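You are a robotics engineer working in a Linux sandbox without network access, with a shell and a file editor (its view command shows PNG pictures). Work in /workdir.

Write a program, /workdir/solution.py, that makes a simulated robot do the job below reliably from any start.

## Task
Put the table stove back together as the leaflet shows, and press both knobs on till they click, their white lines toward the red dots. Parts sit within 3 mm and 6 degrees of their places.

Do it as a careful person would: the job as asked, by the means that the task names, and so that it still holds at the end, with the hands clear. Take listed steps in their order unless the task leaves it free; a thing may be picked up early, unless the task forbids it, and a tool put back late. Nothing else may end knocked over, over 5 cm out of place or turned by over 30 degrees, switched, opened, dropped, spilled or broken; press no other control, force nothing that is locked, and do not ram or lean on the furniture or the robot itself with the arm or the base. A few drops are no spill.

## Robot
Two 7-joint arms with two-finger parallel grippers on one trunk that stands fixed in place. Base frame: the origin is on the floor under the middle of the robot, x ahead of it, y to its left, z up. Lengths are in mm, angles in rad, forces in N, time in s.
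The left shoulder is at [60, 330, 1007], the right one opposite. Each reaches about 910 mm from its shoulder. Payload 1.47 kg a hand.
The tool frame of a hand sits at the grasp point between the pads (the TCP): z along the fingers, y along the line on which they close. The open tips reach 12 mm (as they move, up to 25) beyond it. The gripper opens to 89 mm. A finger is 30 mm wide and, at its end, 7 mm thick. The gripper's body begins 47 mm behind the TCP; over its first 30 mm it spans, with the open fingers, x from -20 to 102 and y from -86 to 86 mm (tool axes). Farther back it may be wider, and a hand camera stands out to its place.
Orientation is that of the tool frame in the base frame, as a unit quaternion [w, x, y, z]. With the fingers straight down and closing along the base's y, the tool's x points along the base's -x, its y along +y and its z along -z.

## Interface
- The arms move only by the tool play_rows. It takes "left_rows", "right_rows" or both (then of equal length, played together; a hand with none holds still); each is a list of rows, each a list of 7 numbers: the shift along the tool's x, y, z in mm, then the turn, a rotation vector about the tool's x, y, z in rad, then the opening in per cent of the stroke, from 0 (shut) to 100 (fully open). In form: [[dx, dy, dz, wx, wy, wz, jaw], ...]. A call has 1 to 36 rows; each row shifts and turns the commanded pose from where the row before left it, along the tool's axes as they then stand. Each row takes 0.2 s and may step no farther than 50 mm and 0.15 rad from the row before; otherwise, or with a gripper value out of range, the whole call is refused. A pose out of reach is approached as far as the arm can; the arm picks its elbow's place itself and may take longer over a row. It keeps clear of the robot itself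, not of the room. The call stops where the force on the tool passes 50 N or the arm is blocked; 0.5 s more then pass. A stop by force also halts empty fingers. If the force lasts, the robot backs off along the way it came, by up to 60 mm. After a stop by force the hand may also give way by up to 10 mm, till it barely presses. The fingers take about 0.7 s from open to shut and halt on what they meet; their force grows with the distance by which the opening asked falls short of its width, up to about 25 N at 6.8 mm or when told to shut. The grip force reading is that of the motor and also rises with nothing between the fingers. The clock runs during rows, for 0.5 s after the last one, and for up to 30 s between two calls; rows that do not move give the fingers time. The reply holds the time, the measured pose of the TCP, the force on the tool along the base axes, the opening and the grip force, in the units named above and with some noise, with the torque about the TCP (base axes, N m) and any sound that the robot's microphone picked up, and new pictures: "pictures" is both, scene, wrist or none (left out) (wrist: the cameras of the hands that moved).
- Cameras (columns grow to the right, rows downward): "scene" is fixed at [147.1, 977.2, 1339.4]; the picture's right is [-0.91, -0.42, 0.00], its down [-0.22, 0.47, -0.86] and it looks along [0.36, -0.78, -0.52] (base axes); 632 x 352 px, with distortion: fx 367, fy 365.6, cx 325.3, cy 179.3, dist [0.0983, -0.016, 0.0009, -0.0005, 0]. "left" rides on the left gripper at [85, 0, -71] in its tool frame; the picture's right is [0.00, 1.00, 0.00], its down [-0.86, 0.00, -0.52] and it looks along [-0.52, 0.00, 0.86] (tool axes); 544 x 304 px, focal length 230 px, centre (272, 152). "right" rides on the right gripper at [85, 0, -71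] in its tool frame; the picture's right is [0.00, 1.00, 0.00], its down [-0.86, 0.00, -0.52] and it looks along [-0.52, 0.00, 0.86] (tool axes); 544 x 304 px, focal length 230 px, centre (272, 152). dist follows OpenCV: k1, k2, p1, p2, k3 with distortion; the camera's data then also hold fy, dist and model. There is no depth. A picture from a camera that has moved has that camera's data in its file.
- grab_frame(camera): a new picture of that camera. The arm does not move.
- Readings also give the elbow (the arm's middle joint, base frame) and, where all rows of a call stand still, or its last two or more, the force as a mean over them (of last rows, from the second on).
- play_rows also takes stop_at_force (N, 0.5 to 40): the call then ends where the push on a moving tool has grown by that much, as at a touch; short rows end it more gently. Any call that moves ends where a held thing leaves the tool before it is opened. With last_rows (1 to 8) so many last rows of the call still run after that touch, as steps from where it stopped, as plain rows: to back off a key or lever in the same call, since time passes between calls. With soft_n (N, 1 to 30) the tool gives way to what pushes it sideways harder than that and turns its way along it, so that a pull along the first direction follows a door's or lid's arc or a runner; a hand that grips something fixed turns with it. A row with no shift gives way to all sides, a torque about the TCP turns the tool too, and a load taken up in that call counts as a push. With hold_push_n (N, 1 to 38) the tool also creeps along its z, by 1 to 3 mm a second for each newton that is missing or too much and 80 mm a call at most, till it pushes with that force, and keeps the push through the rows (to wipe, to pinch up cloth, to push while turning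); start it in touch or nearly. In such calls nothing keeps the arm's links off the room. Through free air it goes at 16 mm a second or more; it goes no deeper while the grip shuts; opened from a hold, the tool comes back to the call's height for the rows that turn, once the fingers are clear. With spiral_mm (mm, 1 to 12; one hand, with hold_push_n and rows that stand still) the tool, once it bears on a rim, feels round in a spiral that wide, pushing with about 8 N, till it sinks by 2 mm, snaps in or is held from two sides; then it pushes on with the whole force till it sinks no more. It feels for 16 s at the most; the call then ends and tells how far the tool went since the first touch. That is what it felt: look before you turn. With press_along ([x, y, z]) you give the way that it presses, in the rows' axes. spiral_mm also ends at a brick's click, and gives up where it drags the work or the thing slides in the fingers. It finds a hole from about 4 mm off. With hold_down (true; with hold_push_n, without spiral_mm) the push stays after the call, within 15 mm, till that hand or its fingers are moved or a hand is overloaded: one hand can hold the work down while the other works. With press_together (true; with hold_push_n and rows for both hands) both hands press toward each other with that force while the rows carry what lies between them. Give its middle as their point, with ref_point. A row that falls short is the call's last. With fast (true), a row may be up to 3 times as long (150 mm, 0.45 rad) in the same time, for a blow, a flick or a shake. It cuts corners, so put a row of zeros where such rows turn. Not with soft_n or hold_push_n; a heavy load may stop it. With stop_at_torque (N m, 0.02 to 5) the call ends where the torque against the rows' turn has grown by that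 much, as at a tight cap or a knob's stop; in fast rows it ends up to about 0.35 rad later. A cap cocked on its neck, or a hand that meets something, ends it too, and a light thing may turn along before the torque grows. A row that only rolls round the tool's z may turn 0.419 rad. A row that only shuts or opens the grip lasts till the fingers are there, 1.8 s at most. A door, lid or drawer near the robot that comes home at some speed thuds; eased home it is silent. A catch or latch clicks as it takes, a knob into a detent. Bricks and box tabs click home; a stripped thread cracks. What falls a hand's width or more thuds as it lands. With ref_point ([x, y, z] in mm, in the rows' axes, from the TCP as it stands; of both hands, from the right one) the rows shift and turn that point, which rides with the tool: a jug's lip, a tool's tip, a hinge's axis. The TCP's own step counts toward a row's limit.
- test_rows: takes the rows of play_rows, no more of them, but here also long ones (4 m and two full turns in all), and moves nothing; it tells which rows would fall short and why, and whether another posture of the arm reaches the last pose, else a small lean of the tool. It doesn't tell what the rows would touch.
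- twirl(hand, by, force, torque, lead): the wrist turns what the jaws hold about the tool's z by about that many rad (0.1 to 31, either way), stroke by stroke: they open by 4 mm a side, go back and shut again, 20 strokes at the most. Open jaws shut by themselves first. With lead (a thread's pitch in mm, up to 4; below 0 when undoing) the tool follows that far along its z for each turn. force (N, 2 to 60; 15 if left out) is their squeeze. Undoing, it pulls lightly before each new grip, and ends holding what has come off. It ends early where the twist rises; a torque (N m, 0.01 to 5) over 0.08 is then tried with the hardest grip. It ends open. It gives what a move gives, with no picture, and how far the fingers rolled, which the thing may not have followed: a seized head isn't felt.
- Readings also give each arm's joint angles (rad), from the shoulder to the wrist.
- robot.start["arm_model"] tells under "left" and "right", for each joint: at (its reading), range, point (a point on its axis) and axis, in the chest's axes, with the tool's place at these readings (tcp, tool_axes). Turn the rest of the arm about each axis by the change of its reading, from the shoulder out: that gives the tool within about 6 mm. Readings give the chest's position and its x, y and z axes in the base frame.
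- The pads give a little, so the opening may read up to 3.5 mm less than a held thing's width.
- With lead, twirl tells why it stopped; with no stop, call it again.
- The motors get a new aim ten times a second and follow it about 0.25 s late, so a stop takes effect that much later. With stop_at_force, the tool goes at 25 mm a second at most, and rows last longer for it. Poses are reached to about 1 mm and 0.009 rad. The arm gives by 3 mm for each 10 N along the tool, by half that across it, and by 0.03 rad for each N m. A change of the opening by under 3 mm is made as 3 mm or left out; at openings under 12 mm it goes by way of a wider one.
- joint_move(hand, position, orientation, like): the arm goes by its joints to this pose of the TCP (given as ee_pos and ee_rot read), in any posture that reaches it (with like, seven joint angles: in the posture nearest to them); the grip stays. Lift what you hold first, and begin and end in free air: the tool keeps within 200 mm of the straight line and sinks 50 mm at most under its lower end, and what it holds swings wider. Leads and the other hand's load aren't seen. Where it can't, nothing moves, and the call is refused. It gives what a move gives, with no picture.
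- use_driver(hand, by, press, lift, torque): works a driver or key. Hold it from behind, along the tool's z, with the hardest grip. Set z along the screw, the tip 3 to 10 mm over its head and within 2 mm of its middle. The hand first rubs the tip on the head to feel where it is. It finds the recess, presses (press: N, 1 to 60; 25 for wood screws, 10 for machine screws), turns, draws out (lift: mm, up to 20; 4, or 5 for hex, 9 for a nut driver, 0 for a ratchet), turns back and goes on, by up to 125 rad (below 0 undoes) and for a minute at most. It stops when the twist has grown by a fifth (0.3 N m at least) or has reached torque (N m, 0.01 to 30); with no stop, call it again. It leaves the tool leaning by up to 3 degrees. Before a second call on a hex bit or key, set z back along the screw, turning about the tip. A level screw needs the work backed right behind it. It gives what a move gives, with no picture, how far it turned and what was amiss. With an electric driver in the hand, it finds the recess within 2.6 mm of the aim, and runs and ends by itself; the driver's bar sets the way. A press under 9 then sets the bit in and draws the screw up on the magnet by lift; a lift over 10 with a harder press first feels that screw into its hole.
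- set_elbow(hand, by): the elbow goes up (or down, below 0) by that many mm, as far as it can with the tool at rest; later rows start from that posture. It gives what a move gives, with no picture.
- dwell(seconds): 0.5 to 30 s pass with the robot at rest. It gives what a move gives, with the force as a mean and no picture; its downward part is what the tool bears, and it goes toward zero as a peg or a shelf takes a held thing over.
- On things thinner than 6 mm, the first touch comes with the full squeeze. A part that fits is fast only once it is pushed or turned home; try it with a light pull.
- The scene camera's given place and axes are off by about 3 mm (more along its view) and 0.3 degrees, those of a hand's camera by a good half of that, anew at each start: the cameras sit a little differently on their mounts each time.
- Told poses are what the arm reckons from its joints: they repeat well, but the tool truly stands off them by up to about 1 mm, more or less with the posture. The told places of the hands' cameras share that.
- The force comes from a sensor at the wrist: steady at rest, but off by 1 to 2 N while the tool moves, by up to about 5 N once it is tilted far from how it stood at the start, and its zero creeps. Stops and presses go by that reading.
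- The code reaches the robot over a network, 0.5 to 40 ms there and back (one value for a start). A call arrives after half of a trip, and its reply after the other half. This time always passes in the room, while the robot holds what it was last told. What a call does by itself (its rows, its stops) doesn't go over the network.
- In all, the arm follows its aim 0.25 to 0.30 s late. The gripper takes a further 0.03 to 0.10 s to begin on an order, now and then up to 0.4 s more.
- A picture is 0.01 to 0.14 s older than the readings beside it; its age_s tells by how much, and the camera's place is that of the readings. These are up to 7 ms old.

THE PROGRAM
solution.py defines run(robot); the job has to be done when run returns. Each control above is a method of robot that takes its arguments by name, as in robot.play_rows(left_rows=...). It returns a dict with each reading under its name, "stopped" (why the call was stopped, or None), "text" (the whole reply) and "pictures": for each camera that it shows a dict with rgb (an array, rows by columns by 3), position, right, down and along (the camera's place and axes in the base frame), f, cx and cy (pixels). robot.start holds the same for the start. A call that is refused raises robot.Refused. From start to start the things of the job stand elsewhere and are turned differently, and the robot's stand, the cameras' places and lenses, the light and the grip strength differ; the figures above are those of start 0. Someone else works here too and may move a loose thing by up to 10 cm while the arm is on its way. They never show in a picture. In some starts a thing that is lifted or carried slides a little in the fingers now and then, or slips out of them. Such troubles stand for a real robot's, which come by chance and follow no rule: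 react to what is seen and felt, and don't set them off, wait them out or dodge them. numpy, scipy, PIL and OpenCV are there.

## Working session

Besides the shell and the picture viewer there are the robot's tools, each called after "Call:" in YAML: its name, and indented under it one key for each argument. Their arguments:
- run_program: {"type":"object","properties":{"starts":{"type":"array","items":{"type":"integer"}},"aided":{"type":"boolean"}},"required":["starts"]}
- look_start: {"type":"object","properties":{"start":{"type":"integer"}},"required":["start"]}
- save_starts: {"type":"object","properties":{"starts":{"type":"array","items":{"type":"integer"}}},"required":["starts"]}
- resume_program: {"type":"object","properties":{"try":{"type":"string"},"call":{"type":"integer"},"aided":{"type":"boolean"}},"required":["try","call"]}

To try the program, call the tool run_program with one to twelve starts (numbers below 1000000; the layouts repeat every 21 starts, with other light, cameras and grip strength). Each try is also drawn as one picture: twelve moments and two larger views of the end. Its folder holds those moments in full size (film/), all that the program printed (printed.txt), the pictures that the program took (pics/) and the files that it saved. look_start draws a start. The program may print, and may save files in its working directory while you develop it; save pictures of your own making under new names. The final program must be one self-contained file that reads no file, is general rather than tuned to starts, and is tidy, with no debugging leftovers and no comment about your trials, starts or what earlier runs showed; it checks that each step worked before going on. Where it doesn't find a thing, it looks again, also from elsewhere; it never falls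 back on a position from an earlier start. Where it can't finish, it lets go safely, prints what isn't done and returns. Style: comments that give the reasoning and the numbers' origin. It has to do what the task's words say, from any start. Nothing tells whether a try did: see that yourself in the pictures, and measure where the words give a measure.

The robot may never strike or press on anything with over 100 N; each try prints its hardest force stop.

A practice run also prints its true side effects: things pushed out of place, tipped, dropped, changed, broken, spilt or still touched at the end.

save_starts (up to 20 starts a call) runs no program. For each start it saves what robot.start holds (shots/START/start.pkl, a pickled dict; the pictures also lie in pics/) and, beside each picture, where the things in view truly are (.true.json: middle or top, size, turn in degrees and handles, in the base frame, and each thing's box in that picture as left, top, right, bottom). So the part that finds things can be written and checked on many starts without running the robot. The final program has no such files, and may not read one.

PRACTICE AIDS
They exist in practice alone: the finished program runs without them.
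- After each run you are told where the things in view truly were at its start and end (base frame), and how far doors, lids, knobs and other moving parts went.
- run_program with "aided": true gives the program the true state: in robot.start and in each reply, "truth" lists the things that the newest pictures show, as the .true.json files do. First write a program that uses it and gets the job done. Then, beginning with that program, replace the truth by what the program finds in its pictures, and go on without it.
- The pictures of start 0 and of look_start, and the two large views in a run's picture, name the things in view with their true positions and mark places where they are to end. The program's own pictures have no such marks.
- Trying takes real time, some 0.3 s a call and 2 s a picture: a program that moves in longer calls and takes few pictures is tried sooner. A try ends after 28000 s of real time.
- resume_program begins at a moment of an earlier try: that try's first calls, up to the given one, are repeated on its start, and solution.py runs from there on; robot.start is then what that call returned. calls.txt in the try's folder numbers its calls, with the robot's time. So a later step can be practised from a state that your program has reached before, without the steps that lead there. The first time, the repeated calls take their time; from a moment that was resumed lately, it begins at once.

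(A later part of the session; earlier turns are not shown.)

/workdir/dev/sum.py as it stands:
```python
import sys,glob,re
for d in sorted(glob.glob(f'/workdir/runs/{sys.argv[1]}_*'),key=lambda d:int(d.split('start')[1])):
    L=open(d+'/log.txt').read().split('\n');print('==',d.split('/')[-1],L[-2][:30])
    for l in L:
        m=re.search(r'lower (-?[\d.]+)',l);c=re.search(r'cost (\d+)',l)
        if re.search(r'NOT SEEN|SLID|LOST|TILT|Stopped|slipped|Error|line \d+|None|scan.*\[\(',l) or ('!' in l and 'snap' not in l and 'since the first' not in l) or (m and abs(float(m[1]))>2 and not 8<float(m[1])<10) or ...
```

Call:
run_program:
  starts: [12,15,16,17,18,19,20,21,23,24,26,27]
  aided: true

```text
start 12: the program ran to its end; ended at 398 s after 191 calls; force stops 0; side effects: none; picture: runs/020_start12/film.png
truly, at the start (base frame, mm): drip dish middle [588.0, 303.0, 746.0], turned -56.0 degrees; large burner cup middle [503.0, 62.0, 752.0], turned -86.0 degrees; large burner ring middle [510.0, -25.0, 748.0], turned 163.0 degrees; large burner cap middle [490.0, -232.0, 748.0], turned -90.0 degrees; pan support middle [811.0, 260.0, 769.0], turned -82.0 degrees; drip dish middle [513.0, -587.0, 746.0], turned 39.0 degrees; small burner cup middle [512.0, -141.0, 752.0], turned 108.0 degrees; small burner ring middle [495.0, -302.0, 748.0], turned -94.0 degrees; small burner cap middle [618.0, -430.0, 748.0], turned -126.0 degrees; pan support middle [733.0, -584.0, 769.0], turned 49.0 degrees; stove knob middle [486.0, 139.0, 752.0], turned -168.0 degrees; stove knob middle [520.0, -373.0, 752.0], turned -84.0 degrees; table stove middle [701.0, -100.0, 783.0], turned -90.0 degrees
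truly, at the end (base frame, mm): drip dish middle [712.0, 27.0, 818.0], turned -86.0 degrees; large burner cup middle [713.0, 27.0, 826.0], turned -101.0 degrees; large burner ring middle [713.0, 27.0, 840.0], turned 163.0 degrees; large burner cap middle [713.0, 27.0, 849.0], turned -60.0 degrees; pan support middle [713.0, 27.0, 841.0], turned -90.0 degrees; drip dish middle [713.0, -228.0, 818.0], turned 84.0 degrees; small burner cup middle [712.0, -228.0, 826.0], turned 92.0 degrees; small burner ring middle [713.0, -227.0, 840.0], turned -124.0 degrees; small burner cap middle [714.0, -228.0, 849.0], turned -97.0 degrees; pan support middle [713.0, -228.0, 841.0], turned 90.0 degrees; stove knob middle [610.0, -64.0, 826.0], turned -89.0 degrees; stove knob middle [610.0, -136.0, 826.0], turned -90.0 degrees
The stove is together, and both knobs have clicked.

start 15: the program ran to its end; ended at 432 s after 198 calls; force stops 0; side effects: none; picture: runs/020_start15/film.png
truly, at the start (base frame, mm): drip dish middle [526.0, 496.0, 746.0], turned -145.0 degrees; large burner cup middle [472.0, 240.0, 752.0], turned -91.0 degrees; large burner ring middle [453.0, 156.0, 748.0], turned -83.0 degrees; large burner cap middle [451.0, -75.0, 748.0], turned -70.0 degrees; pan support middle [770.0, 481.0, 769.0], turned -94.0 degrees; drip dish middle [477.0, -351.0, 746.0], turned 92.0 degrees; small burner cup middle [427.0, 0.0, 752.0], turned -95.0 degrees; small burner ring middle [431.0, -153.0, 748.0], turned -90.0 degrees; small burner cap middle [445.0, 333.0, 748.0], turned 65.0 degrees; pan support middle [716.0, -378.0, 769.0], turned 14.0 degrees; stove knob middle [580.0, 346.0, 752.0], turned 50.0 degrees; stove knob middle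 [436.0, -221.0, 752.0], turned -59.0 degrees; table stove middle [652.0, 50.0, 783.0], turned -90.0 degrees
truly, at the end (base frame, mm): drip dish middle [663.0, 178.0, 818.0], turned -175.0 degrees; large burner cup middle [662.0, 178.0, 826.0], turned 60.0 degrees; large burner ring middle [662.0, 179.0, 840.0], turned -68.0 degrees; large burner cap middle [663.0, 179.0, 849.0], turned -40.0 degrees; pan support middle [663.0, 177.0, 841.0], turned -180.0 degrees; drip dish middle [662.0, -77.0, 818.0], turned 122.0 degrees; small burner cup middle [663.0, -78.0, 826.0], turned -110.0 degrees; small burner ring middle [663.0, -77.0, 840.0], turned -105.0 degrees; small burner cap middle [663.0, -77.0, 849.0], turned 36.0 degrees; pan support middle [662.0, -77.0, 841.0], turned 90.0 degrees; stove knob middle [560.0, 86.0, 826.0], turned -90.0 degrees; stove knob middle [560.0, 14.0, 826.0], turned -90.0 degrees
The stove is together, and both knobs have clicked.

start 16: the program ran to its end; ended at 414 s after 193 calls; force stops 0; side effects: none; picture: runs/020_start16/film.png
truly, at the start (base frame, mm): drip dish middle [557.0, 435.0, 746.0], turned -155.0 degrees; large burner cup middle [518.0, 247.0, 752.0], turned -99.0 degrees; large burner ring middle [491.0, 152.0, 748.0], turned -96.0 degrees; large burner cap middle [527.0, -82.0, 748.0], turned -79.0 degrees; pan support middle [833.0, 509.0, 769.0], turned -135.0 degrees; drip dish middle [548.0, -362.0, 746.0], turned -85.0 degrees; small burner cup middle [501.0, 17.0, 752.0], turned -98.0 degrees; small burner ring middle [485.0, -186.0, 748.0], turned -58.0 degrees; small burner cap middle [485.0, 84.0, 748.0], turned 8.0 degrees; pan support middle [744.0, -410.0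, 769.0], turned -78.0 degrees; stove knob middle [691.0, 352.0, 752.0], turned -135.0 degrees; stove knob middle [584.0, -233.0, 752.0], turned -63.0 degrees; table stove middle [702.0, 50.0, 783.0], turned -90.0 degrees
truly, at the end (base frame, mm): drip dish middle [713.0, 178.0, 818.0], turned 175.0 degrees; large burner cup middle [712.0, 178.0, 826.0], turned 52.0 degrees; large burner ring middle [713.0, 179.0, 840.0], turned -65.0 degrees; large burner cap middle [713.0, 179.0, 849.0], turned 86.0 degrees; pan support middle [714.0, 178.0, 841.0], turned 180.0 degrees; drip dish middle [711.0, -78.0, 818.0], turned -71.0 degrees; small burner cup middle [711.0, -78.0, 826.0], turned -128.0 degrees; small burner ring middle [712.0, -78.0, 840.0], turned -58.0 degrees; pan support middle [710.0, -78.0, 841.0], turned 0.0 degrees; stove knob middle [610.0, 86.0, 826.0], turned -90.0 degrees; stove knob middle [610.0, 14.0, 826.0], turned -90.0 degrees
The stove is together, and both knobs have clicked.

start 17: the program ran to its end; ended at 445 s after 215 calls; force stops 0; side effects: none; picture: runs/020_start17/film.png
truly, at the start (base frame, mm): drip dish middle [530.0, 374.0, 746.0], turned -158.0 degrees; large burner cup middle [432.0, 177.0, 752.0], turned -85.0 degrees; large burner ring middle [467.0, 102.0, 748.0], turned 179.0 degrees; large burner cap middle [439.0, -347.0, 748.0], turned 0.0 degrees; pan support middle [781.0, 419.0, 769.0], turned -148.0 degrees; drip dish middle [572.0, -455.0, 746.0], turned -111.0 degrees; small burner cup middle [472.0, -39.0, 752.0], turned 3.0 degrees; small burner ring middle [437.0, -123.0, 748.0], turned -91.0 degrees; small burner cap middle [422.0, 32.0, 748.0], turned -4.0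 degrees; pan support middle [829.0, -345.0, 769.0], turned 0.0 degrees; stove knob middle [426.0, 248.0, 752.0], turned 177.0 degrees; stove knob middle [531.0, -301.0, 752.0], turned -96.0 degrees; table stove middle [651.0, 0.0, 783.0], turned -90.0 degrees
truly, at the end (base frame, mm): drip dish middle [662.0, 127.0, 818.0], turned -178.0 degrees; large burner cup middle [663.0, 128.0, 826.0], turned -56.0 degrees; large burner ring middle [663.0, 128.0, 840.0], turned -30.0 degrees; large burner cap middle [663.0, 129.0, 849.0], turned 31.0 degrees; pan support middle [662.0, 127.0, 841.0], turned 180.0 degrees; drip dish middle [663.0, -128.0, 818.0], turned -85.0 degrees; pan support middle [663.0, -128.0, 841.0], turned 90.0 degrees; stove knob middle [560.0, 36.0, 826.0], turned -89.0 degrees; stove knob middle [560.0, -36.0, 826.0], turned -90.0 degrees
The drip dish on the left slipped out of the fingers.
The drip dish on the right slipped out of the fingers.
The stove is together, and both knobs have clicked.

start 18: the program ran to its end; ended at 389 s after 192 calls; force stops 0; side effects: none; picture: runs/020_start18/film.png
truly, at the start (base frame, mm): drip dish middle [550.0, 385.0, 746.0], turned 36.0 degrees; large burner cup middle [502.0, 156.0, 752.0], turned 168.0 degrees; large burner ring middle [499.0, 67.0, 748.0], turned 178.0 degrees; large burner cap middle [527.0, -203.0, 748.0], turned 172.0 degrees; pan support middle [779.0, 379.0, 769.0], turned 7.0 degrees; drip dish middle [589.0, -541.0, 746.0], turned -89.0 degrees; small burner cup middle [516.0, -96.0, 752.0], turned 130.0 degrees; small burner ring middle [477.0, -293.0, 748.0], turned -176.0 degrees; small burner cap middle [499.0, -1.0, 748.0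], turned 48.0 degrees; pan support middle [777.0, -398.0, 769.0], turned -180.0 degrees; stove knob middle [594.0, 245.0, 752.0], turned -54.0 degrees; stove knob middle [551.0, -416.0, 752.0], turned 53.0 degrees; table stove middle [701.0, -50.0, 783.0], turned -90.0 degrees
truly, at the end (base frame, mm): drip dish middle [711.0, 78.0, 818.0], turned 21.0 degrees; large burner cup middle [712.0, 77.0, 826.0], turned 168.0 degrees; large burner ring middle [712.0, 78.0, 840.0], turned -150.0 degrees; large burner cap middle [712.0, 78.0, 849.0], turned -172.0 degrees; pan support middle [711.0, 77.0, 841.0], turned 0.0 degrees; drip dish middle [712.0, -177.0, 818.0], turned -59.0 degrees; small burner cup middle [712.0, -178.0, 826.0], turned 115.0 degrees; small burner ring middle [712.0, -177.0, 840.0], turned -161.0 degrees; small burner cap middle [712.0, -176.0, 849.0], turned 32.0 degrees; pan support middle [711.0, -178.0, 841.0], turned -90.0 degrees; stove knob middle [610.0, -14.0, 826.0], turned -90.0 degrees; stove knob middle [610.0, -86.0, 826.0], turned -90.0 degrees
The stove is together, and both knobs have clicked.

start 19: the program ran to its end; ended at 404 s after 191 calls; force stops 0; side effects: none; picture: runs/020_start19/film.png
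truly, at the start (base frame, mm): drip dish middle [541.0, 289.0, 746.0], turned -2.0 degrees; large burner cup middle [488.0, 34.0, 752.0], turned -82.0 degrees; large burner ring middle [512.0, -69.0, 748.0], turned -94.0 degrees; large burner cap middle [495.0, -266.0, 748.0], turned -100.0 degrees; pan support middle [781.0, 267.0, 769.0], turned -157.0 degrees; drip dish middle [541.0, -562.0, 746.0], turned 47.0 degrees; small burner cup middle [514.0, -146.0, 752.0], turned -92.0 degrees; small burner ring middle [601.0, -395.0, 748.0], turned -73.0 degrees; small burner cap middle [469.0, 152.0, 748.0], turned 96.0 degrees; pan support middle [803.0, -465.0, 769.0], turned 92.0 degrees; stove knob middle [579.0, 174.0, 752.0], turned 113.0 degrees; stove knob middle [489.0, -352.0, 752.0], turned 56.0 degrees; table stove middle [702.0, -100.0, 783.0], turned -90.0 degrees
truly, at the end (base frame, mm): drip dish middle [712.0, 27.0, 818.0], turned -32.0 degrees; large burner cup middle [712.0, 28.0, 826.0], turned -97.0 degrees; large burner ring middle [713.0, 28.0, 840.0], turned -94.0 degrees; large burner cap middle [713.0, 29.0, 849.0], turned -84.0 degrees; pan support middle [712.0, 27.0, 841.0], turned -180.0 degrees; drip dish middle [713.0, -229.0, 818.0], turned 92.0 degrees; small burner cup middle [713.0, -227.0, 826.0], turned -107.0 degrees; small burner ring middle [713.0, -227.0, 840.0], turned 2.0 degrees; small burner cap middle [714.0, -227.0, 849.0], turned 66.0 degrees; pan support middle [713.0, -227.0, 841.0], turned 180.0 degrees; stove knob middle [610.0, -64.0, 826.0], turned -91.0 degrees; stove knob middle [610.0, -136.0, 826.0], turned -90.0 degrees
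The stove is together, and both knobs have clicked.

start 20: the program ran to its end; ended at 412 s after 197 calls; force stops 0; side effects: none; picture: runs/020_start20/film.png
truly, at the start (base frame, mm): drip dish middle [541.0, 360.0, 746.0], turned 152.0 degrees; large burner cup middle [446.0, 196.0, 752.0], turned -92.0 degrees; large burner ring middle [468.0, 106.0, 748.0], turned -87.0 degrees; large burner cap middle [455.0, -86.0, 748.0], turned -96.0 degrees; pan support middle [803.0, 401.0, 769.0], turned -20.0 degrees; drip dish middle [568.0, -384.0, 746.0], turned -88.0 degrees; small burner cup middle [475.0, 6.0, 752.0], turned 90.0 degrees; small burner ring middle [437.0, -190.0, 748.0], turned 7.0 degrees; small burner cap middle [415.0, -7.0, 748.0], turned -116.0 degrees; pan support middle [790.0, -353.0, 769.0], turned 164.0 degrees; stove knob middle [414.0, 281.0, 752.0], turned -122.0 degrees; stove knob middle [432.0, -296.0, 752.0], turned -75.0 degrees; table stove middle [651.0, 0.0, 783.0], turned -90.0 degrees
truly, at the end (base frame, mm): drip dish middle [662.0, 127.0, 818.0], turned 138.0 degrees; large burner cup middle [663.0, 128.0, 826.0], turned -137.0 degrees; large burner ring middle [663.0, 127.0, 840.0], turned 63.0 degrees; large burner cap middle [664.0, 128.0, 849.0], turned -65.0 degrees; pan support middle [661.0, 128.0, 841.0], turned -90.0 degrees; drip dish middle [662.0, -128.0, 818.0], turned -73.0 degrees; small burner cup middle [662.0, -128.0, 826.0], turned -59.0 degrees; small burner ring middle [663.0, -127.0, 840.0], turned 7.0 degrees; small burner cap middle [663.0, -127.0, 849.0], turned -146.0 degrees; pan support middle [662.0, -128.0, 841.0], turned 180.0 degrees; stove knob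 middle [560.0, 36.0, 826.0], turned -90.0 degrees; stove knob middle [560.0, -36.0, 826.0], turned -91.0 degrees
The stove is together, and both knobs have clicked.

start 21: the program ran to its end; ended at 420 s after 199 calls; force stops 0; side effects: none; picture: runs/020_start21/film.png
truly, at the start (base frame, mm): drip dish middle [547.0, 513.0, 746.0], turned -134.0 degrees; large burner cup middle [463.0, 150.0, 752.0], turned -73.0 degrees; large burner ring middle [458.0, 48.0, 748.0], turned -122.0 degrees; large burner cap middle [457.0, -119.0, 748.0], turned -112.0 degrees; pan support middle [759.0, 481.0, 769.0], turned -78.0 degrees; drip dish middle [535.0, -450.0, 746.0], turned -34.0 degrees; small burner cup middle [444.0, -41.0, 752.0], turned -112.0 degrees; small burner ring middle [449.0, -187.0, 748.0], turned -86.0 degrees; small burner cap middle [429.0, 238.0, 748.0], turned -72.0 degrees; pan support middle [745.0, -411.0, 769.0], turned 17.0 degrees; stove knob middle [619.0, 344.0, 752.0], turned 117.0 degrees; stove knob middle [465.0, -285.0, 752.0], turned -77.0 degrees; table stove middle [651.0, 0.0, 783.0], turned -90.0 degrees
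truly, at the end (base frame, mm): drip dish middle [663.0, 127.0, 818.0], turned -164.0 degrees; large burner cup middle [663.0, 128.0, 826.0], turned -104.0 degrees; large burner ring middle [664.0, 128.0, 840.0], turned -107.0 degrees; large burner cap middle [665.0, 127.0, 849.0], turned -97.0 degrees; pan support middle [663.0, 127.0, 841.0], turned 180.0 degrees; drip dish middle [663.0, -128.0, 818.0], turned -3.0 degrees; small burner cup middle [662.0, -128.0, 826.0], turned -126.0 degrees; small burner ring middle [663.0, -127.0, 840.0], turned -116.0 degrees; small burner cap middle [663.0, -128.0, 849.0], turned -117.0 degrees; pan support middle [663.0, -128.0, 841.0], turned 90.0 degrees; stove knob middle [560.0, 36.0, 826.0], turned -91.0 degrees; stove knob middle [560.0, -36.0, 826.0], turned -90.0 degrees
The stove is together, and both knobs have clicked.

start 23: the program ran to its end; ended at 444 s after 144 calls; force stops 0; side effects: none; picture: runs/020_start23/film.png
truly, at the start (base frame, mm): drip dish middle [477.0, 312.0, 746.0], turned -98.0 degrees; large burner cup middle [471.0, 87.0, 752.0], turned -88.0 degrees; large burner ring middle [447.0, -1.0, 748.0], turned -176.0 degrees; large burner cap middle [447.0, -283.0, 748.0], turned -152.0 degrees; pan support middle [684.0, 351.0, 769.0], turned 51.0 degrees; drip dish middle [540.0, -529.0, 746.0], turned 171.0 degrees; small burner cup middle [472.0, -202.0, 752.0], turned -12.0 degrees; small burner ring middle [434.0, -77.0, 748.0], turned -98.0 degrees; small burner cap middle [705.0, 187.0, 748.0], turned -171.0 degrees; pan support middle [773.0, -486.0, 769.0], turned -143.0 degrees; stove knob middle [573.0, 204.0, 752.0], turned -82.0 degrees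; stove knob middle [501.0, -390.0, 752.0], turned -73.0 degrees; table stove middle [651.0, -100.0, 783.0], turned -90.0 degrees
truly, at the end (base frame, mm): drip dish middle [563.0, 296.0, 748.0], turned 85.0 degrees; large burner cup middle [471.0, 87.0, 752.0], turned -88.0 degrees; large burner ring middle [447.0, -1.0, 748.0], turned -176.0 degrees; large burner cap middle [447.0, -283.0, 748.0], turned -152.0 degrees; pan support middle [685.0, 353.0, 769.0], turned 50.0 degrees; drip dish middle [662.0, 29.0, 818.0], turned -129.0 degrees; small burner cup middle [472.0, -202.0, 752.0], turned -12.0 degrees; small burner ring middle [434.0, -77.0, 748.0], turned -98.0 degrees; small burner cap middle [705.0, 187.0, 748.0], turned -171.0 degrees; stove knob middle [576.0, 194.0, 752.0], turned -76.0 degrees; stove knob middle [501.0, -390.0, 752.0], turned -73.0 degrees
The drip dish on the left slipped out of the fingers.
Stopped: no drip dish was found. Not done: drip dish on the right, large burner cup on the left, small burner cup on the right, large burner ring on the left, small burner ring on the right, large burner cap on the left, small burner cap on the right, pan support on the left, pan support on the right, knob on the left, knob on the right

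start 24: the program ran to its end; ended at 433 s after 194 calls; force stops 0; side effects: none; picture: runs/020_start24/film.png
truly, at the start (base frame, mm): drip dish middle [546.0, 436.0, 746.0], turned -138.0 degrees; large burner cup middle [595.0, 244.0, 752.0], turned 90.0 degrees; large burner ring middle [498.0, 61.0, 748.0], turned -94.0 degrees; large burner cap middle [524.0, -153.0, 748.0], turned -79.0 degrees; pan support middle [770.0, 329.0, 769.0], turned -126.0 degrees; drip dish middle [552.0, -416.0, 746.0], turned -81.0 degrees; small burner cup middle [527.0, -75.0, 752.0], turned -82.0 degrees; small burner ring middle [480.0, -236.0, 748.0], turned -99.0 degrees; small burner cap middle [464.0, -167.0, 748.0], turned 177.0 degrees; pan support middle [839.0, -406.0, 769.0], turned -11.0 degrees; stove knob middle [497.0, 246.0, 752.0], turned -49.0 degrees; stove knob middle [526.0, -298.0, 752.0], turned -179.0 degrees; table stove middle [701.0, -50.0, 783.0], turned -90.0 degrees
truly, at the end (base frame, mm): drip dish middle [712.0, 78.0, 818.0], turned -169.0 degrees; large burner cup middle [712.0, 78.0, 826.0], turned 117.0 degrees; large burner ring middle [713.0, 78.0, 840.0], turned -79.0 degrees; large burner cap middle [713.0, 77.0, 849.0], turned -78.0 degrees; pan support middle [711.0, 77.0, 841.0], turned 180.0 degrees; drip dish middle [712.0, -178.0, 818.0], turned -51.0 degrees; small burner cup middle [712.0, -178.0, 826.0], turned 128.0 degrees; small burner ring middle [712.0, -177.0, 840.0], turned -99.0 degrees; small burner cap middle [712.0, -177.0, 849.0], turned 177.0 degrees; pan support middle [711.0, -177.0, 841.0], turned 0.0 degrees; stove knob middle [610.0, -14.0, 826.0], turned -89.0 degrees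; stove knob middle [610.0, -86.0, 826.0], turned -92.0 degrees
The stove is together, and both knobs have clicked.

start 26: the program ran to its end; ended at 383 s after 167 calls; force stops 0; side effects: none; picture: runs/020_start26/film.png
truly, at the start (base frame, mm): drip dish middle [496.0, 361.0, 746.0], turned -90.0 degrees; large burner cup middle [463.0, 141.0, 752.0], turned -100.0 degrees; large burner ring middle [464.0, 50.0, 748.0], turned -100.0 degrees; large burner cap middle [472.0, -213.0, 748.0], turned 22.0 degrees; pan support middle [751.0, 327.0, 769.0], turned 16.0 degrees; drip dish middle [509.0, -535.0, 746.0], turned -8.0 degrees; small burner cup middle [459.0, -104.0, 752.0], turned -82.0 degrees; small burner ring middle [529.0, -332.0, 748.0], turned -71.0 degrees; small burner cap middle [423.0, -40.0, 748.0], turned 80.0 degrees; pan support middle [704.0, -460.0, 769.0], turned 69.0 degrees; stove knob middle [446.0, 252.0, 752.0], turned 106.0 degrees; stove knob middle [452.0, -287.0, 752.0], turned -180.0 degrees; table stove middle [651.0, -50.0, 783.0], turned -90.0 degrees
truly, at the end (base frame, mm): drip dish middle [662.0, 77.0, 818.0], turned -120.0 degrees; large burner cup middle [662.0, 77.0, 826.0], turned -100.0 degrees; large burner ring middle [662.0, 77.0, 840.0], turned -100.0 degrees; large burner cap middle [662.0, 77.0, 849.0], turned 157.0 degrees; pan support middle [751.0, 327.0, 769.0], turned 16.0 degrees; drip dish middle [662.0, -177.0, 818.0], turned 37.0 degrees; small burner cup middle [662.0, -178.0, 826.0], turned -96.0 degrees; small burner ring middle [663.0, -177.0, 840.0], turned 19.0 degrees; small burner cap middle [169.0, 44.0, 54.0], turned 146.0 degrees; pan support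 middle [704.0, -460.0, 769.0], turned 69.0 degrees; stove knob middle [446.0, 252.0, 752.0], turned 106.0 degrees; stove knob middle [452.0, -287.0, 752.0], turned -180.0 degrees
The small burner cap on the right slipped out of the fingers.
Stopped: no small burner cap was found. Not done: small burner cap on the right, pan support on the left, pan support on the right, knob on the left, knob on the right

start 27: the program ran to its end; ended at 429 s after 203 calls; force stops 0; side effects: none; picture: runs/020_start27/film.png
truly, at the start (base frame, mm): drip dish middle [464.0, 349.0, 746.0], turned -9.0 degrees; large burner cup middle [458.0, 118.0, 752.0], turned -86.0 degrees; large burner ring middle [437.0, -19.0, 748.0], turned -179.0 degrees; large burner cap middle [439.0, -242.0, 748.0], turned -160.0 degrees; pan support middle [680.0, 250.0, 769.0], turned -78.0 degrees; drip dish middle [461.0, -520.0, 746.0], turned 44.0 degrees; small burner cup middle [457.0, -153.0, 752.0], turned -88.0 degrees; small burner ring middle [432.0, -321.0, 748.0], turned -104.0 degrees; small burner cap middle [440.0, -92.0, 748.0], turned 161.0 degrees; pan support middle [895.0, -395.0, 769.0], turned 9.0 degrees; stove knob middle [515.0, 186.0, 752.0], turned 166.0 degrees; stove knob middle [646.0, -372.0, 752.0], turned -176.0 degrees; table stove middle [651.0, -100.0, 783.0], turned -90.0 degrees
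truly, at the end (base frame, mm): drip dish middle [661.0, 29.0, 818.0], turned -39.0 degrees; large burner cup middle [662.0, 27.0, 826.0], turned -85.0 degrees; large burner ring middle [663.0, 27.0, 840.0], turned -164.0 degrees; large burner cap middle [663.0, 26.0, 849.0], turned -130.0 degrees; pan support middle [661.0, 29.0, 841.0], turned -90.0 degrees; drip dish middle [663.0, -228.0, 818.0], turned 126.0 degrees; small burner cup middle [662.0, -228.0, 826.0], turned -42.0 degrees; small burner ring middle [663.0, -227.0, 840.0], turned -89.0 degrees; small burner cap middle [663.0, -227.0, 849.0], turned 147.0 degrees; pan support middle [663.0, -228.0, 841.0], turned 91.0 degrees; stove knob middle [560.0, -64.0, 826.0], turned -90.0 degrees; stove knob middle [560.0, -136.0, 826.0], turned -90.0 degrees
The stove is together, and both knobs have clicked.
```

```bash
cd /workdir; python dev/sum.py 020 200 | grep -v "peek #.*SLID" ; grep -B8 -A2 LOST runs/020_start26/log.txt | cut -c1-200;  grep -B6 -A2 LOST runs/020_start23/log.txt | cut -c1-200
```

```text
== 020_start12 [191   398] cpu 33.303477804
[ 15    40] scan #4 [508.  30.] 6 [('large burner cap', array([ 512.3, -147.7,  739.9]), 'err [22.3 84.3 -0.1]')]
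[ 17    48] scan #5 [548. 320.] 6 [('large burner cap', array([ 512.3, -147.7,  739.9]), 'err [22.3 84.3 -0.1]')]
[ 19    55] scan #6 [788. 300.] 7 [('large burner cap', array([ 512.3, -147.7,  739.9]), 'err [22.3 84.3 -0.1]')]
[180   373]   lower 8.0 [0.7, 0.1, 0.4]
== 020_start15 [198   432] cpu 32.56373445400
[ 14    36] scan #4 [457. 180.] 8 [('drip dish', array([525.6, 491.8, 740.6]), 'err [-0.4 -4.2  1.1]')]
[175   371]   see #54 match 0.01 shift [ 9.1  5.2 12.6] NOT SEEN err [-60.8  30.9   0.6] yaw 0.3
== 020_start16 [193   414] cpu 34.068769429
== 020_start17 [215   445] cpu 40.51205427
[ 33    97]    ! play_rows ['stopped in row 5 (left hand): the held thing left the tool; the commanded pose is now the measured one']
[ 33    97]   peek LOST (array([529. , 374. , 739.5]), -117.0, 0)
[ 33    97] PRINT The drip dish on the left slipped out of the fingers.
[ 56   140]    ! play_rows ['heard: thud', 'stopped in row 8 (right hand): the held thing left the tool; the commanded pose is now the measured one']
[ 56   140]   peek LOST (array([ 575. , -409. ,  739.5]), -70.0, 0)
[ 56   140] PRINT The drip dish on the right slipped out of the fingers.
== 020_start18 [192   389] cpu 32.513397972
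== 020_start19 [191   404] cpu 33.164298097
== 020_start20 [197   412] cpu 32.534903784
[ 21    63] scan #7 [ 456. -130.] 11 [('large burner ring', array([465.4, 102.8, 740.6]), 'err [-2.6 -3.2  0.6]'), ('large burner cup', array([443.1, 190.8, 740.6]), 'err [-2.9 -5.2  0.6]')]
[ 23    71] scan #8 [ 498. -420.] 11 [('large burner ring', array([465.4, 102.8, 740.6]), 'err [-2.6 -3.2  0.6]'), ('large burner cup', array([443.1, 190.8, 740.6]), 'err [-2.9 -5.2  0.6]')]
[ 25    78] scan #9 [ 738. -399.] 12 [('large burner ring', array([465.4, 102.8, 740.6]), 'err [-2.6 -3.2  0.6]'), ('large burner cup', array([443.1, 190.8, 740.6]), 'err [-2.9 -5.2  0.6]')]
== 020_start21 [199   420] cpu 36.254847901
[ 22    64] scan #7 [ 457. -130.] 11 [('small burner cap', array([430.1, 229.7, 739.5]), 'err [ 1.1 -8.3 -0.5]')]
[ 24    72] scan #8 [ 496. -420.] 11 [('small burner cap', array([430.1, 229.7, 739.5]), 'err [ 1.1 -8.3 -0.5]')]
[ 26    79] scan #9 [ 736. -400.] 12 [('small burner cap', array([430.1, 229.7, 739.5]), 'err [ 1.1 -8.3 -0.5]')]
[ 55   140]   see #18 match 0.04 shift [-2.9 -0.1] NOT SEEN err [-14.1 -65.8  -0.5]
== 020_start23 [142   444] cpu 167.248370218
[ 22    66] scan #7 [ 457. -231.] 10 [('small burner cap', array([ 473. , -201.2,  740.4]), 'err [-232.  -388.2    0.4]')]
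[ 41   128]    ! set_elbow ['left hand out of reach, approached as far as the arm can: row 1']
[ 45   138]    ! set_elbow ['left hand out of reach, approached as far as the arm can: row 1']
[ 46   141]    ! play_rows ['heard: thud', 'stopped in row 13 (left hand): the held thing left the tool; the commanded pose is now the measured one']
[ 46   141]   lower 109.4 [0.5, -0.2, -0.5]
[ 46   141] PRINT The drip dish on the left slipped out of the fingers.
[113   343] scan #40 [ 457. -231.] 9 [('small burner cap', array([ 472.9, -201.1,  740.4]), 'err [-232.1 -388.1    0.4]')]
[140   435] PRINT Stopped: no drip dish was found. Not done: drip dish on the right, large burner cup on the left, small burner cup on the right, large burner ring on the left, small burner ring on th
== 020_start24 [194   433] cpu 32.93964703899
== 020_start26 [167   383] cpu 55.900275103
[123   276]    ! play_rows ['heard: thud', 'stopped in row 6 (right hand): the held thing left the tool; the commanded pose is now the measured one']
[123   276]   peek LOST (array([268.,  27., 107.]), 149.0, 19)
[123   276] PRINT The small burner cap on the right slipped out of the fingers.
[124   277]    ! play_rows ['heard: thud']
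[164   374] PRINT Stopped: no small burner cap was found. Not done: small burner cap on the right, pan support on the left, pan support on the right, knob on the left, knob on the right
== 020_start27 [203   429] cpu 36.52326807500
[ 43   118]   see #14 match 0.08 shift [  9.6 -11. ] NOT SEEN err [-34.8  41.7   0.9]
[ 81   192]   lower 10.4 [-0.6, -0.2, 0.4]
[108   245]   see #34 match 0.68 shift [-0.1 -0. ] err [-1.2 -0.3  0.4]
[111   253]   peek #35 [0.88, 0.75] seat [ 0.9 -0.5  0. ] sunk [-1.9] w 42.4 true slide [-1.5 -0.5  0.1] tilt 1 
[113   258]   lower 0.0 [0.1, -0.2, 0.6]
[116   260]   see #36 match 0.93 shift [-1.  -0.3] err [-0.   0.1  0.4]
[116   260] plan small burner cap [423.2 -39.1 740.4] right cost 0 w 32 out 0 tilt 0 yaw 45>15
[119   270]   see #37 match 0.94 shift [-0.6 -0.7] err [-0.4  0.2  0.4]
[121   273]   see #38 match 0.82 shift [0.4 0.1] err [0.  0.3 0.4]
[123   276]    ! play_rows ['heard: thud', 'stopped in row 6 (right hand): the held thing left the tool; the commanded pose is now the measured one']
[123   276]   peek LOST (array([268.,  27., 107.]), 149.0, 19)
[123   276] PRINT The small burner cap on the right slipped out of the fingers.
[124   277]    ! play_rows ['heard: thud']
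```

```bash
cd /workdir; sed -n 24,42p runs/020_start23/joints.txt | cut -c1-130; sed -n 9,20p runs/020_start23/log.txt | cut -c1-200; sed -n 34,48p runs/020_start23/calls.txt; echo; grep -A4 "^12[02] " runs/020_start26/joints.txt | cut -c1-130;  grep -A3 "^3[02] \|^5[35] " runs/020_start17/joints.txt | cut -c1-130; grep -c joint_move runs/020_*/calls.txt
```

```text
39 play_rows left [477. 312. 766.] [-120.  -23.  126.  138.   36.   33.  -23.] [ 169.  228. 1265.] [-0.1, 0.1, -0.4]
40 play_rows left [ 360.  440. 1060.] [-136.   49.  138.  128.  -30.   92.   12.] [ -55.  491. 1230.] [0.1, 0.2, -0.7]
41 set_elbow left [ 360.  440. 1060.] [-170.   34.  158.  130.  -12.   83.   -7.] [ -60.  372. 1276.] [0.1, -0.2, -0.9]
42 play_rows left [603.  58. 944.] [-132.  -31.  151.   83.   15.   70.  -13.] [ 205.  206. 1236.] [0.3, 0.2, -0.9]
44 play_rows left [ 361.  440. 1061.] [-147.   42.  143.  129.  -24.   87.    5.] [ -63.  446. 1252.] [0.3, -0.2, -0.8]
45 set_elbow left [ 362.  440. 1062.] [-171.   34.  158.  130.  -12.   83.   -8.] [ -59.  368. 1277.] [0.4, -0.2, -0.4]
46 play_rows left [536. 201. 947.] [-124.   -8.  138.  113.    6.   62.   -6.] [ 133.  285. 1292.] [0.5, -0.2, -0.5]
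47 play_rows left [536. 201. 947.] [-124.   -8.  138.  113.    6.   61.   -6.] [ 133.  285. 1292.] [0.2, 0.0, -0.1]
48 play_rows left [ 360.  440. 1061.] [-149.   52.  145.  136.  -28.   80.    8.] [-101.  459. 1222.] [-0.1, -0.2, -0.5]
49 joint_move left [ 360.  440. 1060.] [-19. -39.  -3. 138.   2.  72. -22.] [ -79.  286. 1266.] [0.1, -0.4, -0.4]
50 play_rows left [500. 202. 915.] [-23. -16.  42. 152.  -2.  11.  23.] [  36.  282. 1300.] [-0.3, -0.4, -0.8]
51 play_rows left [500. 202. 915.] [-23. -16.  42. 152.  -2.  11.  23.] [  36.  282. 1300.] [-0.2, -0.5, -0.8]
53 play_rows left [420.  29. 966.] [-17. -27.  62. 140.   3.  31.  44.] [ -30.  253. 1280.] [0.0, -0.3, -1.1]
55 play_rows left [462. 319. 965.] [ -6. -32.   9. 159.   8.  22.  -4.] [ -49.  311. 1283.] [-0.3, -0.3, -0.9]
57 play_rows left [701. 300. 966.] [ -9.  15.  13. 111. -11.  24.  11.] [ 187.  339. 1276.] [-0.5, -0.5, -0.8]
59 play_rows left [ 359.  439. 1059.] [-21. -40.  -1. 139.   4.  72. -23.] [ -78.  276. 1265.] [0.3, -0.2, -0.3]
60 play_rows right [ 421. -231.  965.] [ -6. -42.  27. 162.  17.  27.   7.] [ -98. -291. 1256.] [0.0, -0.4, -0.4]
62 play_rows right [ 459. -522.  967.] [-10. -22. -19. 149.  18.  26. -44.] [  -5. -335. 1297.] [0.1, -0.2, -0.3]
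64 play_rows right [ 701. -501.  965.] [ -3.  20. -15. 103.  27.  29. -36.] [ 208. -351. 1264.] [-0.2, -0.2, -0.6]
[ 28    91] scan #10 [417. -61.] 11 []
[ 32   104] scan #11 [417. 229.] 11 []
[ 34   111] scan #12 [607. 229.] 12 []
[ 34   111] plan drip dish [476.8 312.7 740.4] left cost 2 w 55 out 0 tilt 0 yaw 0>-30
[ 36   118]   see #13 match 0.92 shift [ 0.3 -0.9] err [ 0.  -0.1  0.9]
[ 38   121]   see #14 match 0.83 shift [-0.2 -0.2] err [-0.2 -0.3  0.9]
[ 41   128]    ! set_elbow ['left hand out of reach, approached as far as the arm can: row 1']
[ 43   132]   peek #15 [0.83, 0.76] seat [-0.2  0.8  0. ] sunk [-0.2] w 54.3 true slide [-0.3  0.2  0.4] tilt 0 
[ 45   138]    ! set_elbow ['left hand out of reach, approached as far as the arm can: row 1']
[ 46   141]    ! play_rows ['heard: thud', 'stopped in row 13 (left hand): the held thing left the tool; the commanded pose is now the measured one']
[ 46   141]   lower 109.4 [0.5, -0.2, -0.5]
[ 46   141] PRINT The drip dish on the left slipped out of the fingers.
34 111.0 s grab_frame
35 118.0 s play_rows
36 118.0 s grab_frame
37 120.8 s play_rows
38 120.8 s grab_frame
39 122.6 s play_rows
40 126.2 s play_rows
41 127.6 s set_elbow
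42 131.9 s play_rows
43 132.0 s grab_frame
44 136.4 s play_rows
45 137.6 s set_elbow
46 140.7 s play_rows
47 142.1 s play_rows
48 145.5 s play_rows

120 play_rows right [423. -40. 773.] [-11.  28.  49. 128. -35.  38.  18.] [ 233. -322. 1249.] [-0.2, 0.2, -0.4]
122 play_rows right [423. -40. 773.] [-11.  28.  49. 128. -35.  38.  18.] [ 232. -322. 1249.] [-0.2, 0.3, -0.4]
123 play_rows right [429. -45. 905.] [-29.  10.  69. 123. -11.  54.   2.] [ 143. -320. 1293.] [-0.1, 0.5, -0.3]
124 play_rows right [429. -45. 905.] [-29.  10.  69. 123. -11.  54.   2.] [ 143. -320. 1293.] [0.0, 0.3, -0.1]
125 play_rows right [394. -45. 915.] [-24. -40.  75. 148.  32.  26.  27.] [ -83. -211. 1240.] [-0.4, 0.9, 0.1]
126 play_rows right [393. -45. 916.] [-24. -40.  74. 148.  32.  27.  27.] [ -82. -212. 1240.] [0.0, 0.9, 0.2]
30 play_rows left [529. 375. 765.] [-23.  21.  17. 128. -11.  32.   3.] [ 207.  376. 1262.] [0.2, -0.1, 0.4]
32 play_rows left [529. 375. 765.] [-23.  21.  17. 128. -11.  32.   3.] [ 207.  376. 1262.] [-0.1, -0.1, 1.6]
33 play_rows left [534. 354. 872.] [-23.   8.  20. 124.  -4.  48.  -1.] [ 151.  348. 1290.] [0.5, 0.3, 0.0]
34 play_rows left [534. 354. 873.] [-23.   8.  20. 124.  -4.  48.  -1.] [ 150.  348. 1290.] [0.1, -0.1, 0.2]
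35 play_rows left [498. 354. 915.] [-15. -16.  14. 156.  23.  10. -22.] [  32.  309. 1303.] [0.3, 0.1, -0.2]
--
53 play_rows right [ 572. -453.  764.] [-21.  28.   7. 115.  -5.  37.   5.] [ 236. -389. 1240.] [0.1, -0.3, -0.1]
55 play_rows right [ 572. -453.  765.] [-21.  28.   7. 115.  -5.  37.   5.] [ 236. -389. 1240.] [-0.2, -0.2, 0.2]
56 play_rows right [ 580. -353.  891.] [-14.  14.  13. 112.  -4.  54.   6.] [ 182. -349. 1278.] [0.3, -0.2, 0.1]
57 play_rows right [ 580. -353.  891.] [-14.  14.  13. 112.  -4.  54.   5.] [ 182. -349. 1278.] [0.2, -0.1, 0.3]
58 play_rows right [ 544. -354.  915.] [-13.  -7.  11. 147.  12.   9. -12.] [  77. -323. 1304.] [-1.0, 2.6, 0.0]
runs/020_start12/calls.txt:3
runs/020_start15/calls.txt:2
runs/020_start16/calls.txt:2
runs/020_start17/calls.txt:4
runs/020_start18/calls.txt:3
runs/020_start19/calls.txt:4
runs/020_start20/calls.txt:2
runs/020_start21/calls.txt:1
runs/020_start23/calls.txt:7
runs/020_start24/calls.txt:1
runs/020_start26/calls.txt:2
runs/020_start27/calls.txt:5
```

```bash
cd /workdir; sed -n 1,24p runs/020_start23/joints.txt | cut -c1-110; sed -n 1,10p runs/020_start23/log.txt | cut -c1-150; grep -n "def cross" dev/main.py
```

```text
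1 play_rows left [ 360.  440. 1060.] [-27. -40.   3. 138.   6.  72. -26.] [ -69.  261. 1266.] [0.0, -0.3, -0.7
2 play_rows right [ 360. -440. 1060.] [ 12. -44. -24. 138. -16.  74.  -4.] [-103. -385. 1250.] [-0.2, -0.2, -0
3 joint_move right [ 360. -440. 1059.] [-19. -39.  -3. 138.   2.  72. -21.] [ -79. -286. 1266.] [-0.4, -0.1, -
4 play_rows left [ 532.   98. 1053.] [-33. -20.  58. 124.   5.  38.  25.] [  23.  253. 1292.] [-0.2, -0.6, -0.
6 play_rows left [569. -98. 954.] [-91. -36. 126.  96.  11.  38.  39.] [ 106.  132. 1224.] [-0.7, -0.4, -0.5]
8 play_rows left [ 360.  440. 1057.] [-25. -40.   1. 139.   5.  71. -25.] [ -73.  268. 1266.] [-0.1, -0.2, -0.
9 play_rows right [ 533. -100. 1054.] [-20. -15.  47. 124.  -6.  38.  32.] [  36. -280. 1299.] [-0.1, -0.1, -0
11 play_rows right [ 571. -100.  958.] [-27.   5.  54. 125. -38.  29.  56.] [ 129. -317. 1296.] [0.0, 0.3, -0.
13 play_rows right [ 362. -441. 1061.] [-23. -39.   0. 138.   5.  72. -24.] [ -71. -273. 1268.] [-0.1, -0.3, -
14 play_rows left [420.  28. 966.] [-26. -36.  70. 139.  23.  33.  30.] [ -62.  216. 1253.] [-0.4, -0.5, -1.0]
16 play_rows left [462. 320. 967.] [-17. -34.  21. 158.  24.  24. -16.] [ -50.  276. 1278.] [-0.2, -0.1, -0.6]
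18 play_rows left [701. 299. 965.] [-28.  18.  32. 110. -24.  25.  20.] [ 190.  367. 1272.] [-0.4, -0.2, -0.7]
20 play_rows left [ 360.  439. 1061.] [-41. -41.  13. 138.  14.  74. -33.] [ -48.  222. 1263.] [-0.2, 0.2, -0.
21 play_rows right [ 420. -231.  964.] [-10. -43.  32. 162.  23.  28.   2.] [-101. -275. 1251.] [-0.2, -0.1, -
23 play_rows right [ 459. -521.  965.] [-16. -21. -13. 149.  22.  26. -47.] [   1. -326. 1299.] [0.0, -0.1, -0
25 play_rows right [ 700. -502.  968.] [ -8.  19.  -9. 103.  23.  29. -33.] [ 204. -360. 1266.] [0.2, -0.1, -1
27 play_rows right [379. -62. 964.] [ 10. -28.  37. 149. -10.  33.  54.] [ -47. -317. 1284.] [0.2, -0.2, -0.8]
29 play_rows right [ 360. -440. 1060.] [  6. -43. -21. 138. -13.  73.  -8.] [-101. -367. 1254.] [0.0, -0.3, -0
30 joint_move right [ 360. -440. 1060.] [-19. -40.  -3. 138.   2.  72. -22.] [ -80. -286. 1266.] [-0.2, -0.1, 
31 play_rows left [380. 229. 966.] [-18. -63.  43. 165.  45.  43. -10.] [-160.  222. 1176.] [-0.4, -0.2, -0.7]
33 play_rows left [572. 230. 965.] [-62. -20.  74. 135.  29.  23.  -8.] [  63.  230. 1287.] [-0.3, -0.6, -1.0]
35 play_rows left [476. 312. 811.] [-110.  -15.  113.  139.   22.   38.  -14.] [ 138.  258. 1285.] [0.4, -0.3,
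37 play_rows left [477. 312. 766.] [-120.  -23.  126.  138.   36.   33.  -23.] [ 169.  228. 1265.] [0.1, -0.1,
39 play_rows left [477. 312. 766.] [-120.  -23.  126.  138.   36.   33.  -23.] [ 169.  228. 1265.] [-0.1, 0.1,
[  7    20] stove [586.9 -99.5 812. ] -0.17 mount [ 3.5  0.2 -3.2] [[651.0, -100.0, 783.0]]
[ 12    31] stove [ 587.1 -101.   812.4] -0.06 mount [-1.1 -1.9  1.7] [[651.0, -100.0, 783.0]]
[ 15    39] scan #4 [457.  29.] 7 []
[ 17    48] scan #5 [498. 319.] 9 []
[ 19    55] scan #6 [737. 299.] 9 []
[ 22    66] scan #7 [ 457. -231.] 10 [('small burner cap', array([ 473. , -201.2,  740.4]), 'err [-232.  -388.2    0.4]')]
[ 24    74] scan #8 [ 497. -521.] 10 []
[ 26    82] scan #9 [ 737. -501.] 11 []
[ 28    91] scan #10 [417. -61.] 11 []
[ 32   104] scan #11 [417. 229.] 11 []
617:    def cross(self, hand, pose, hang):
```

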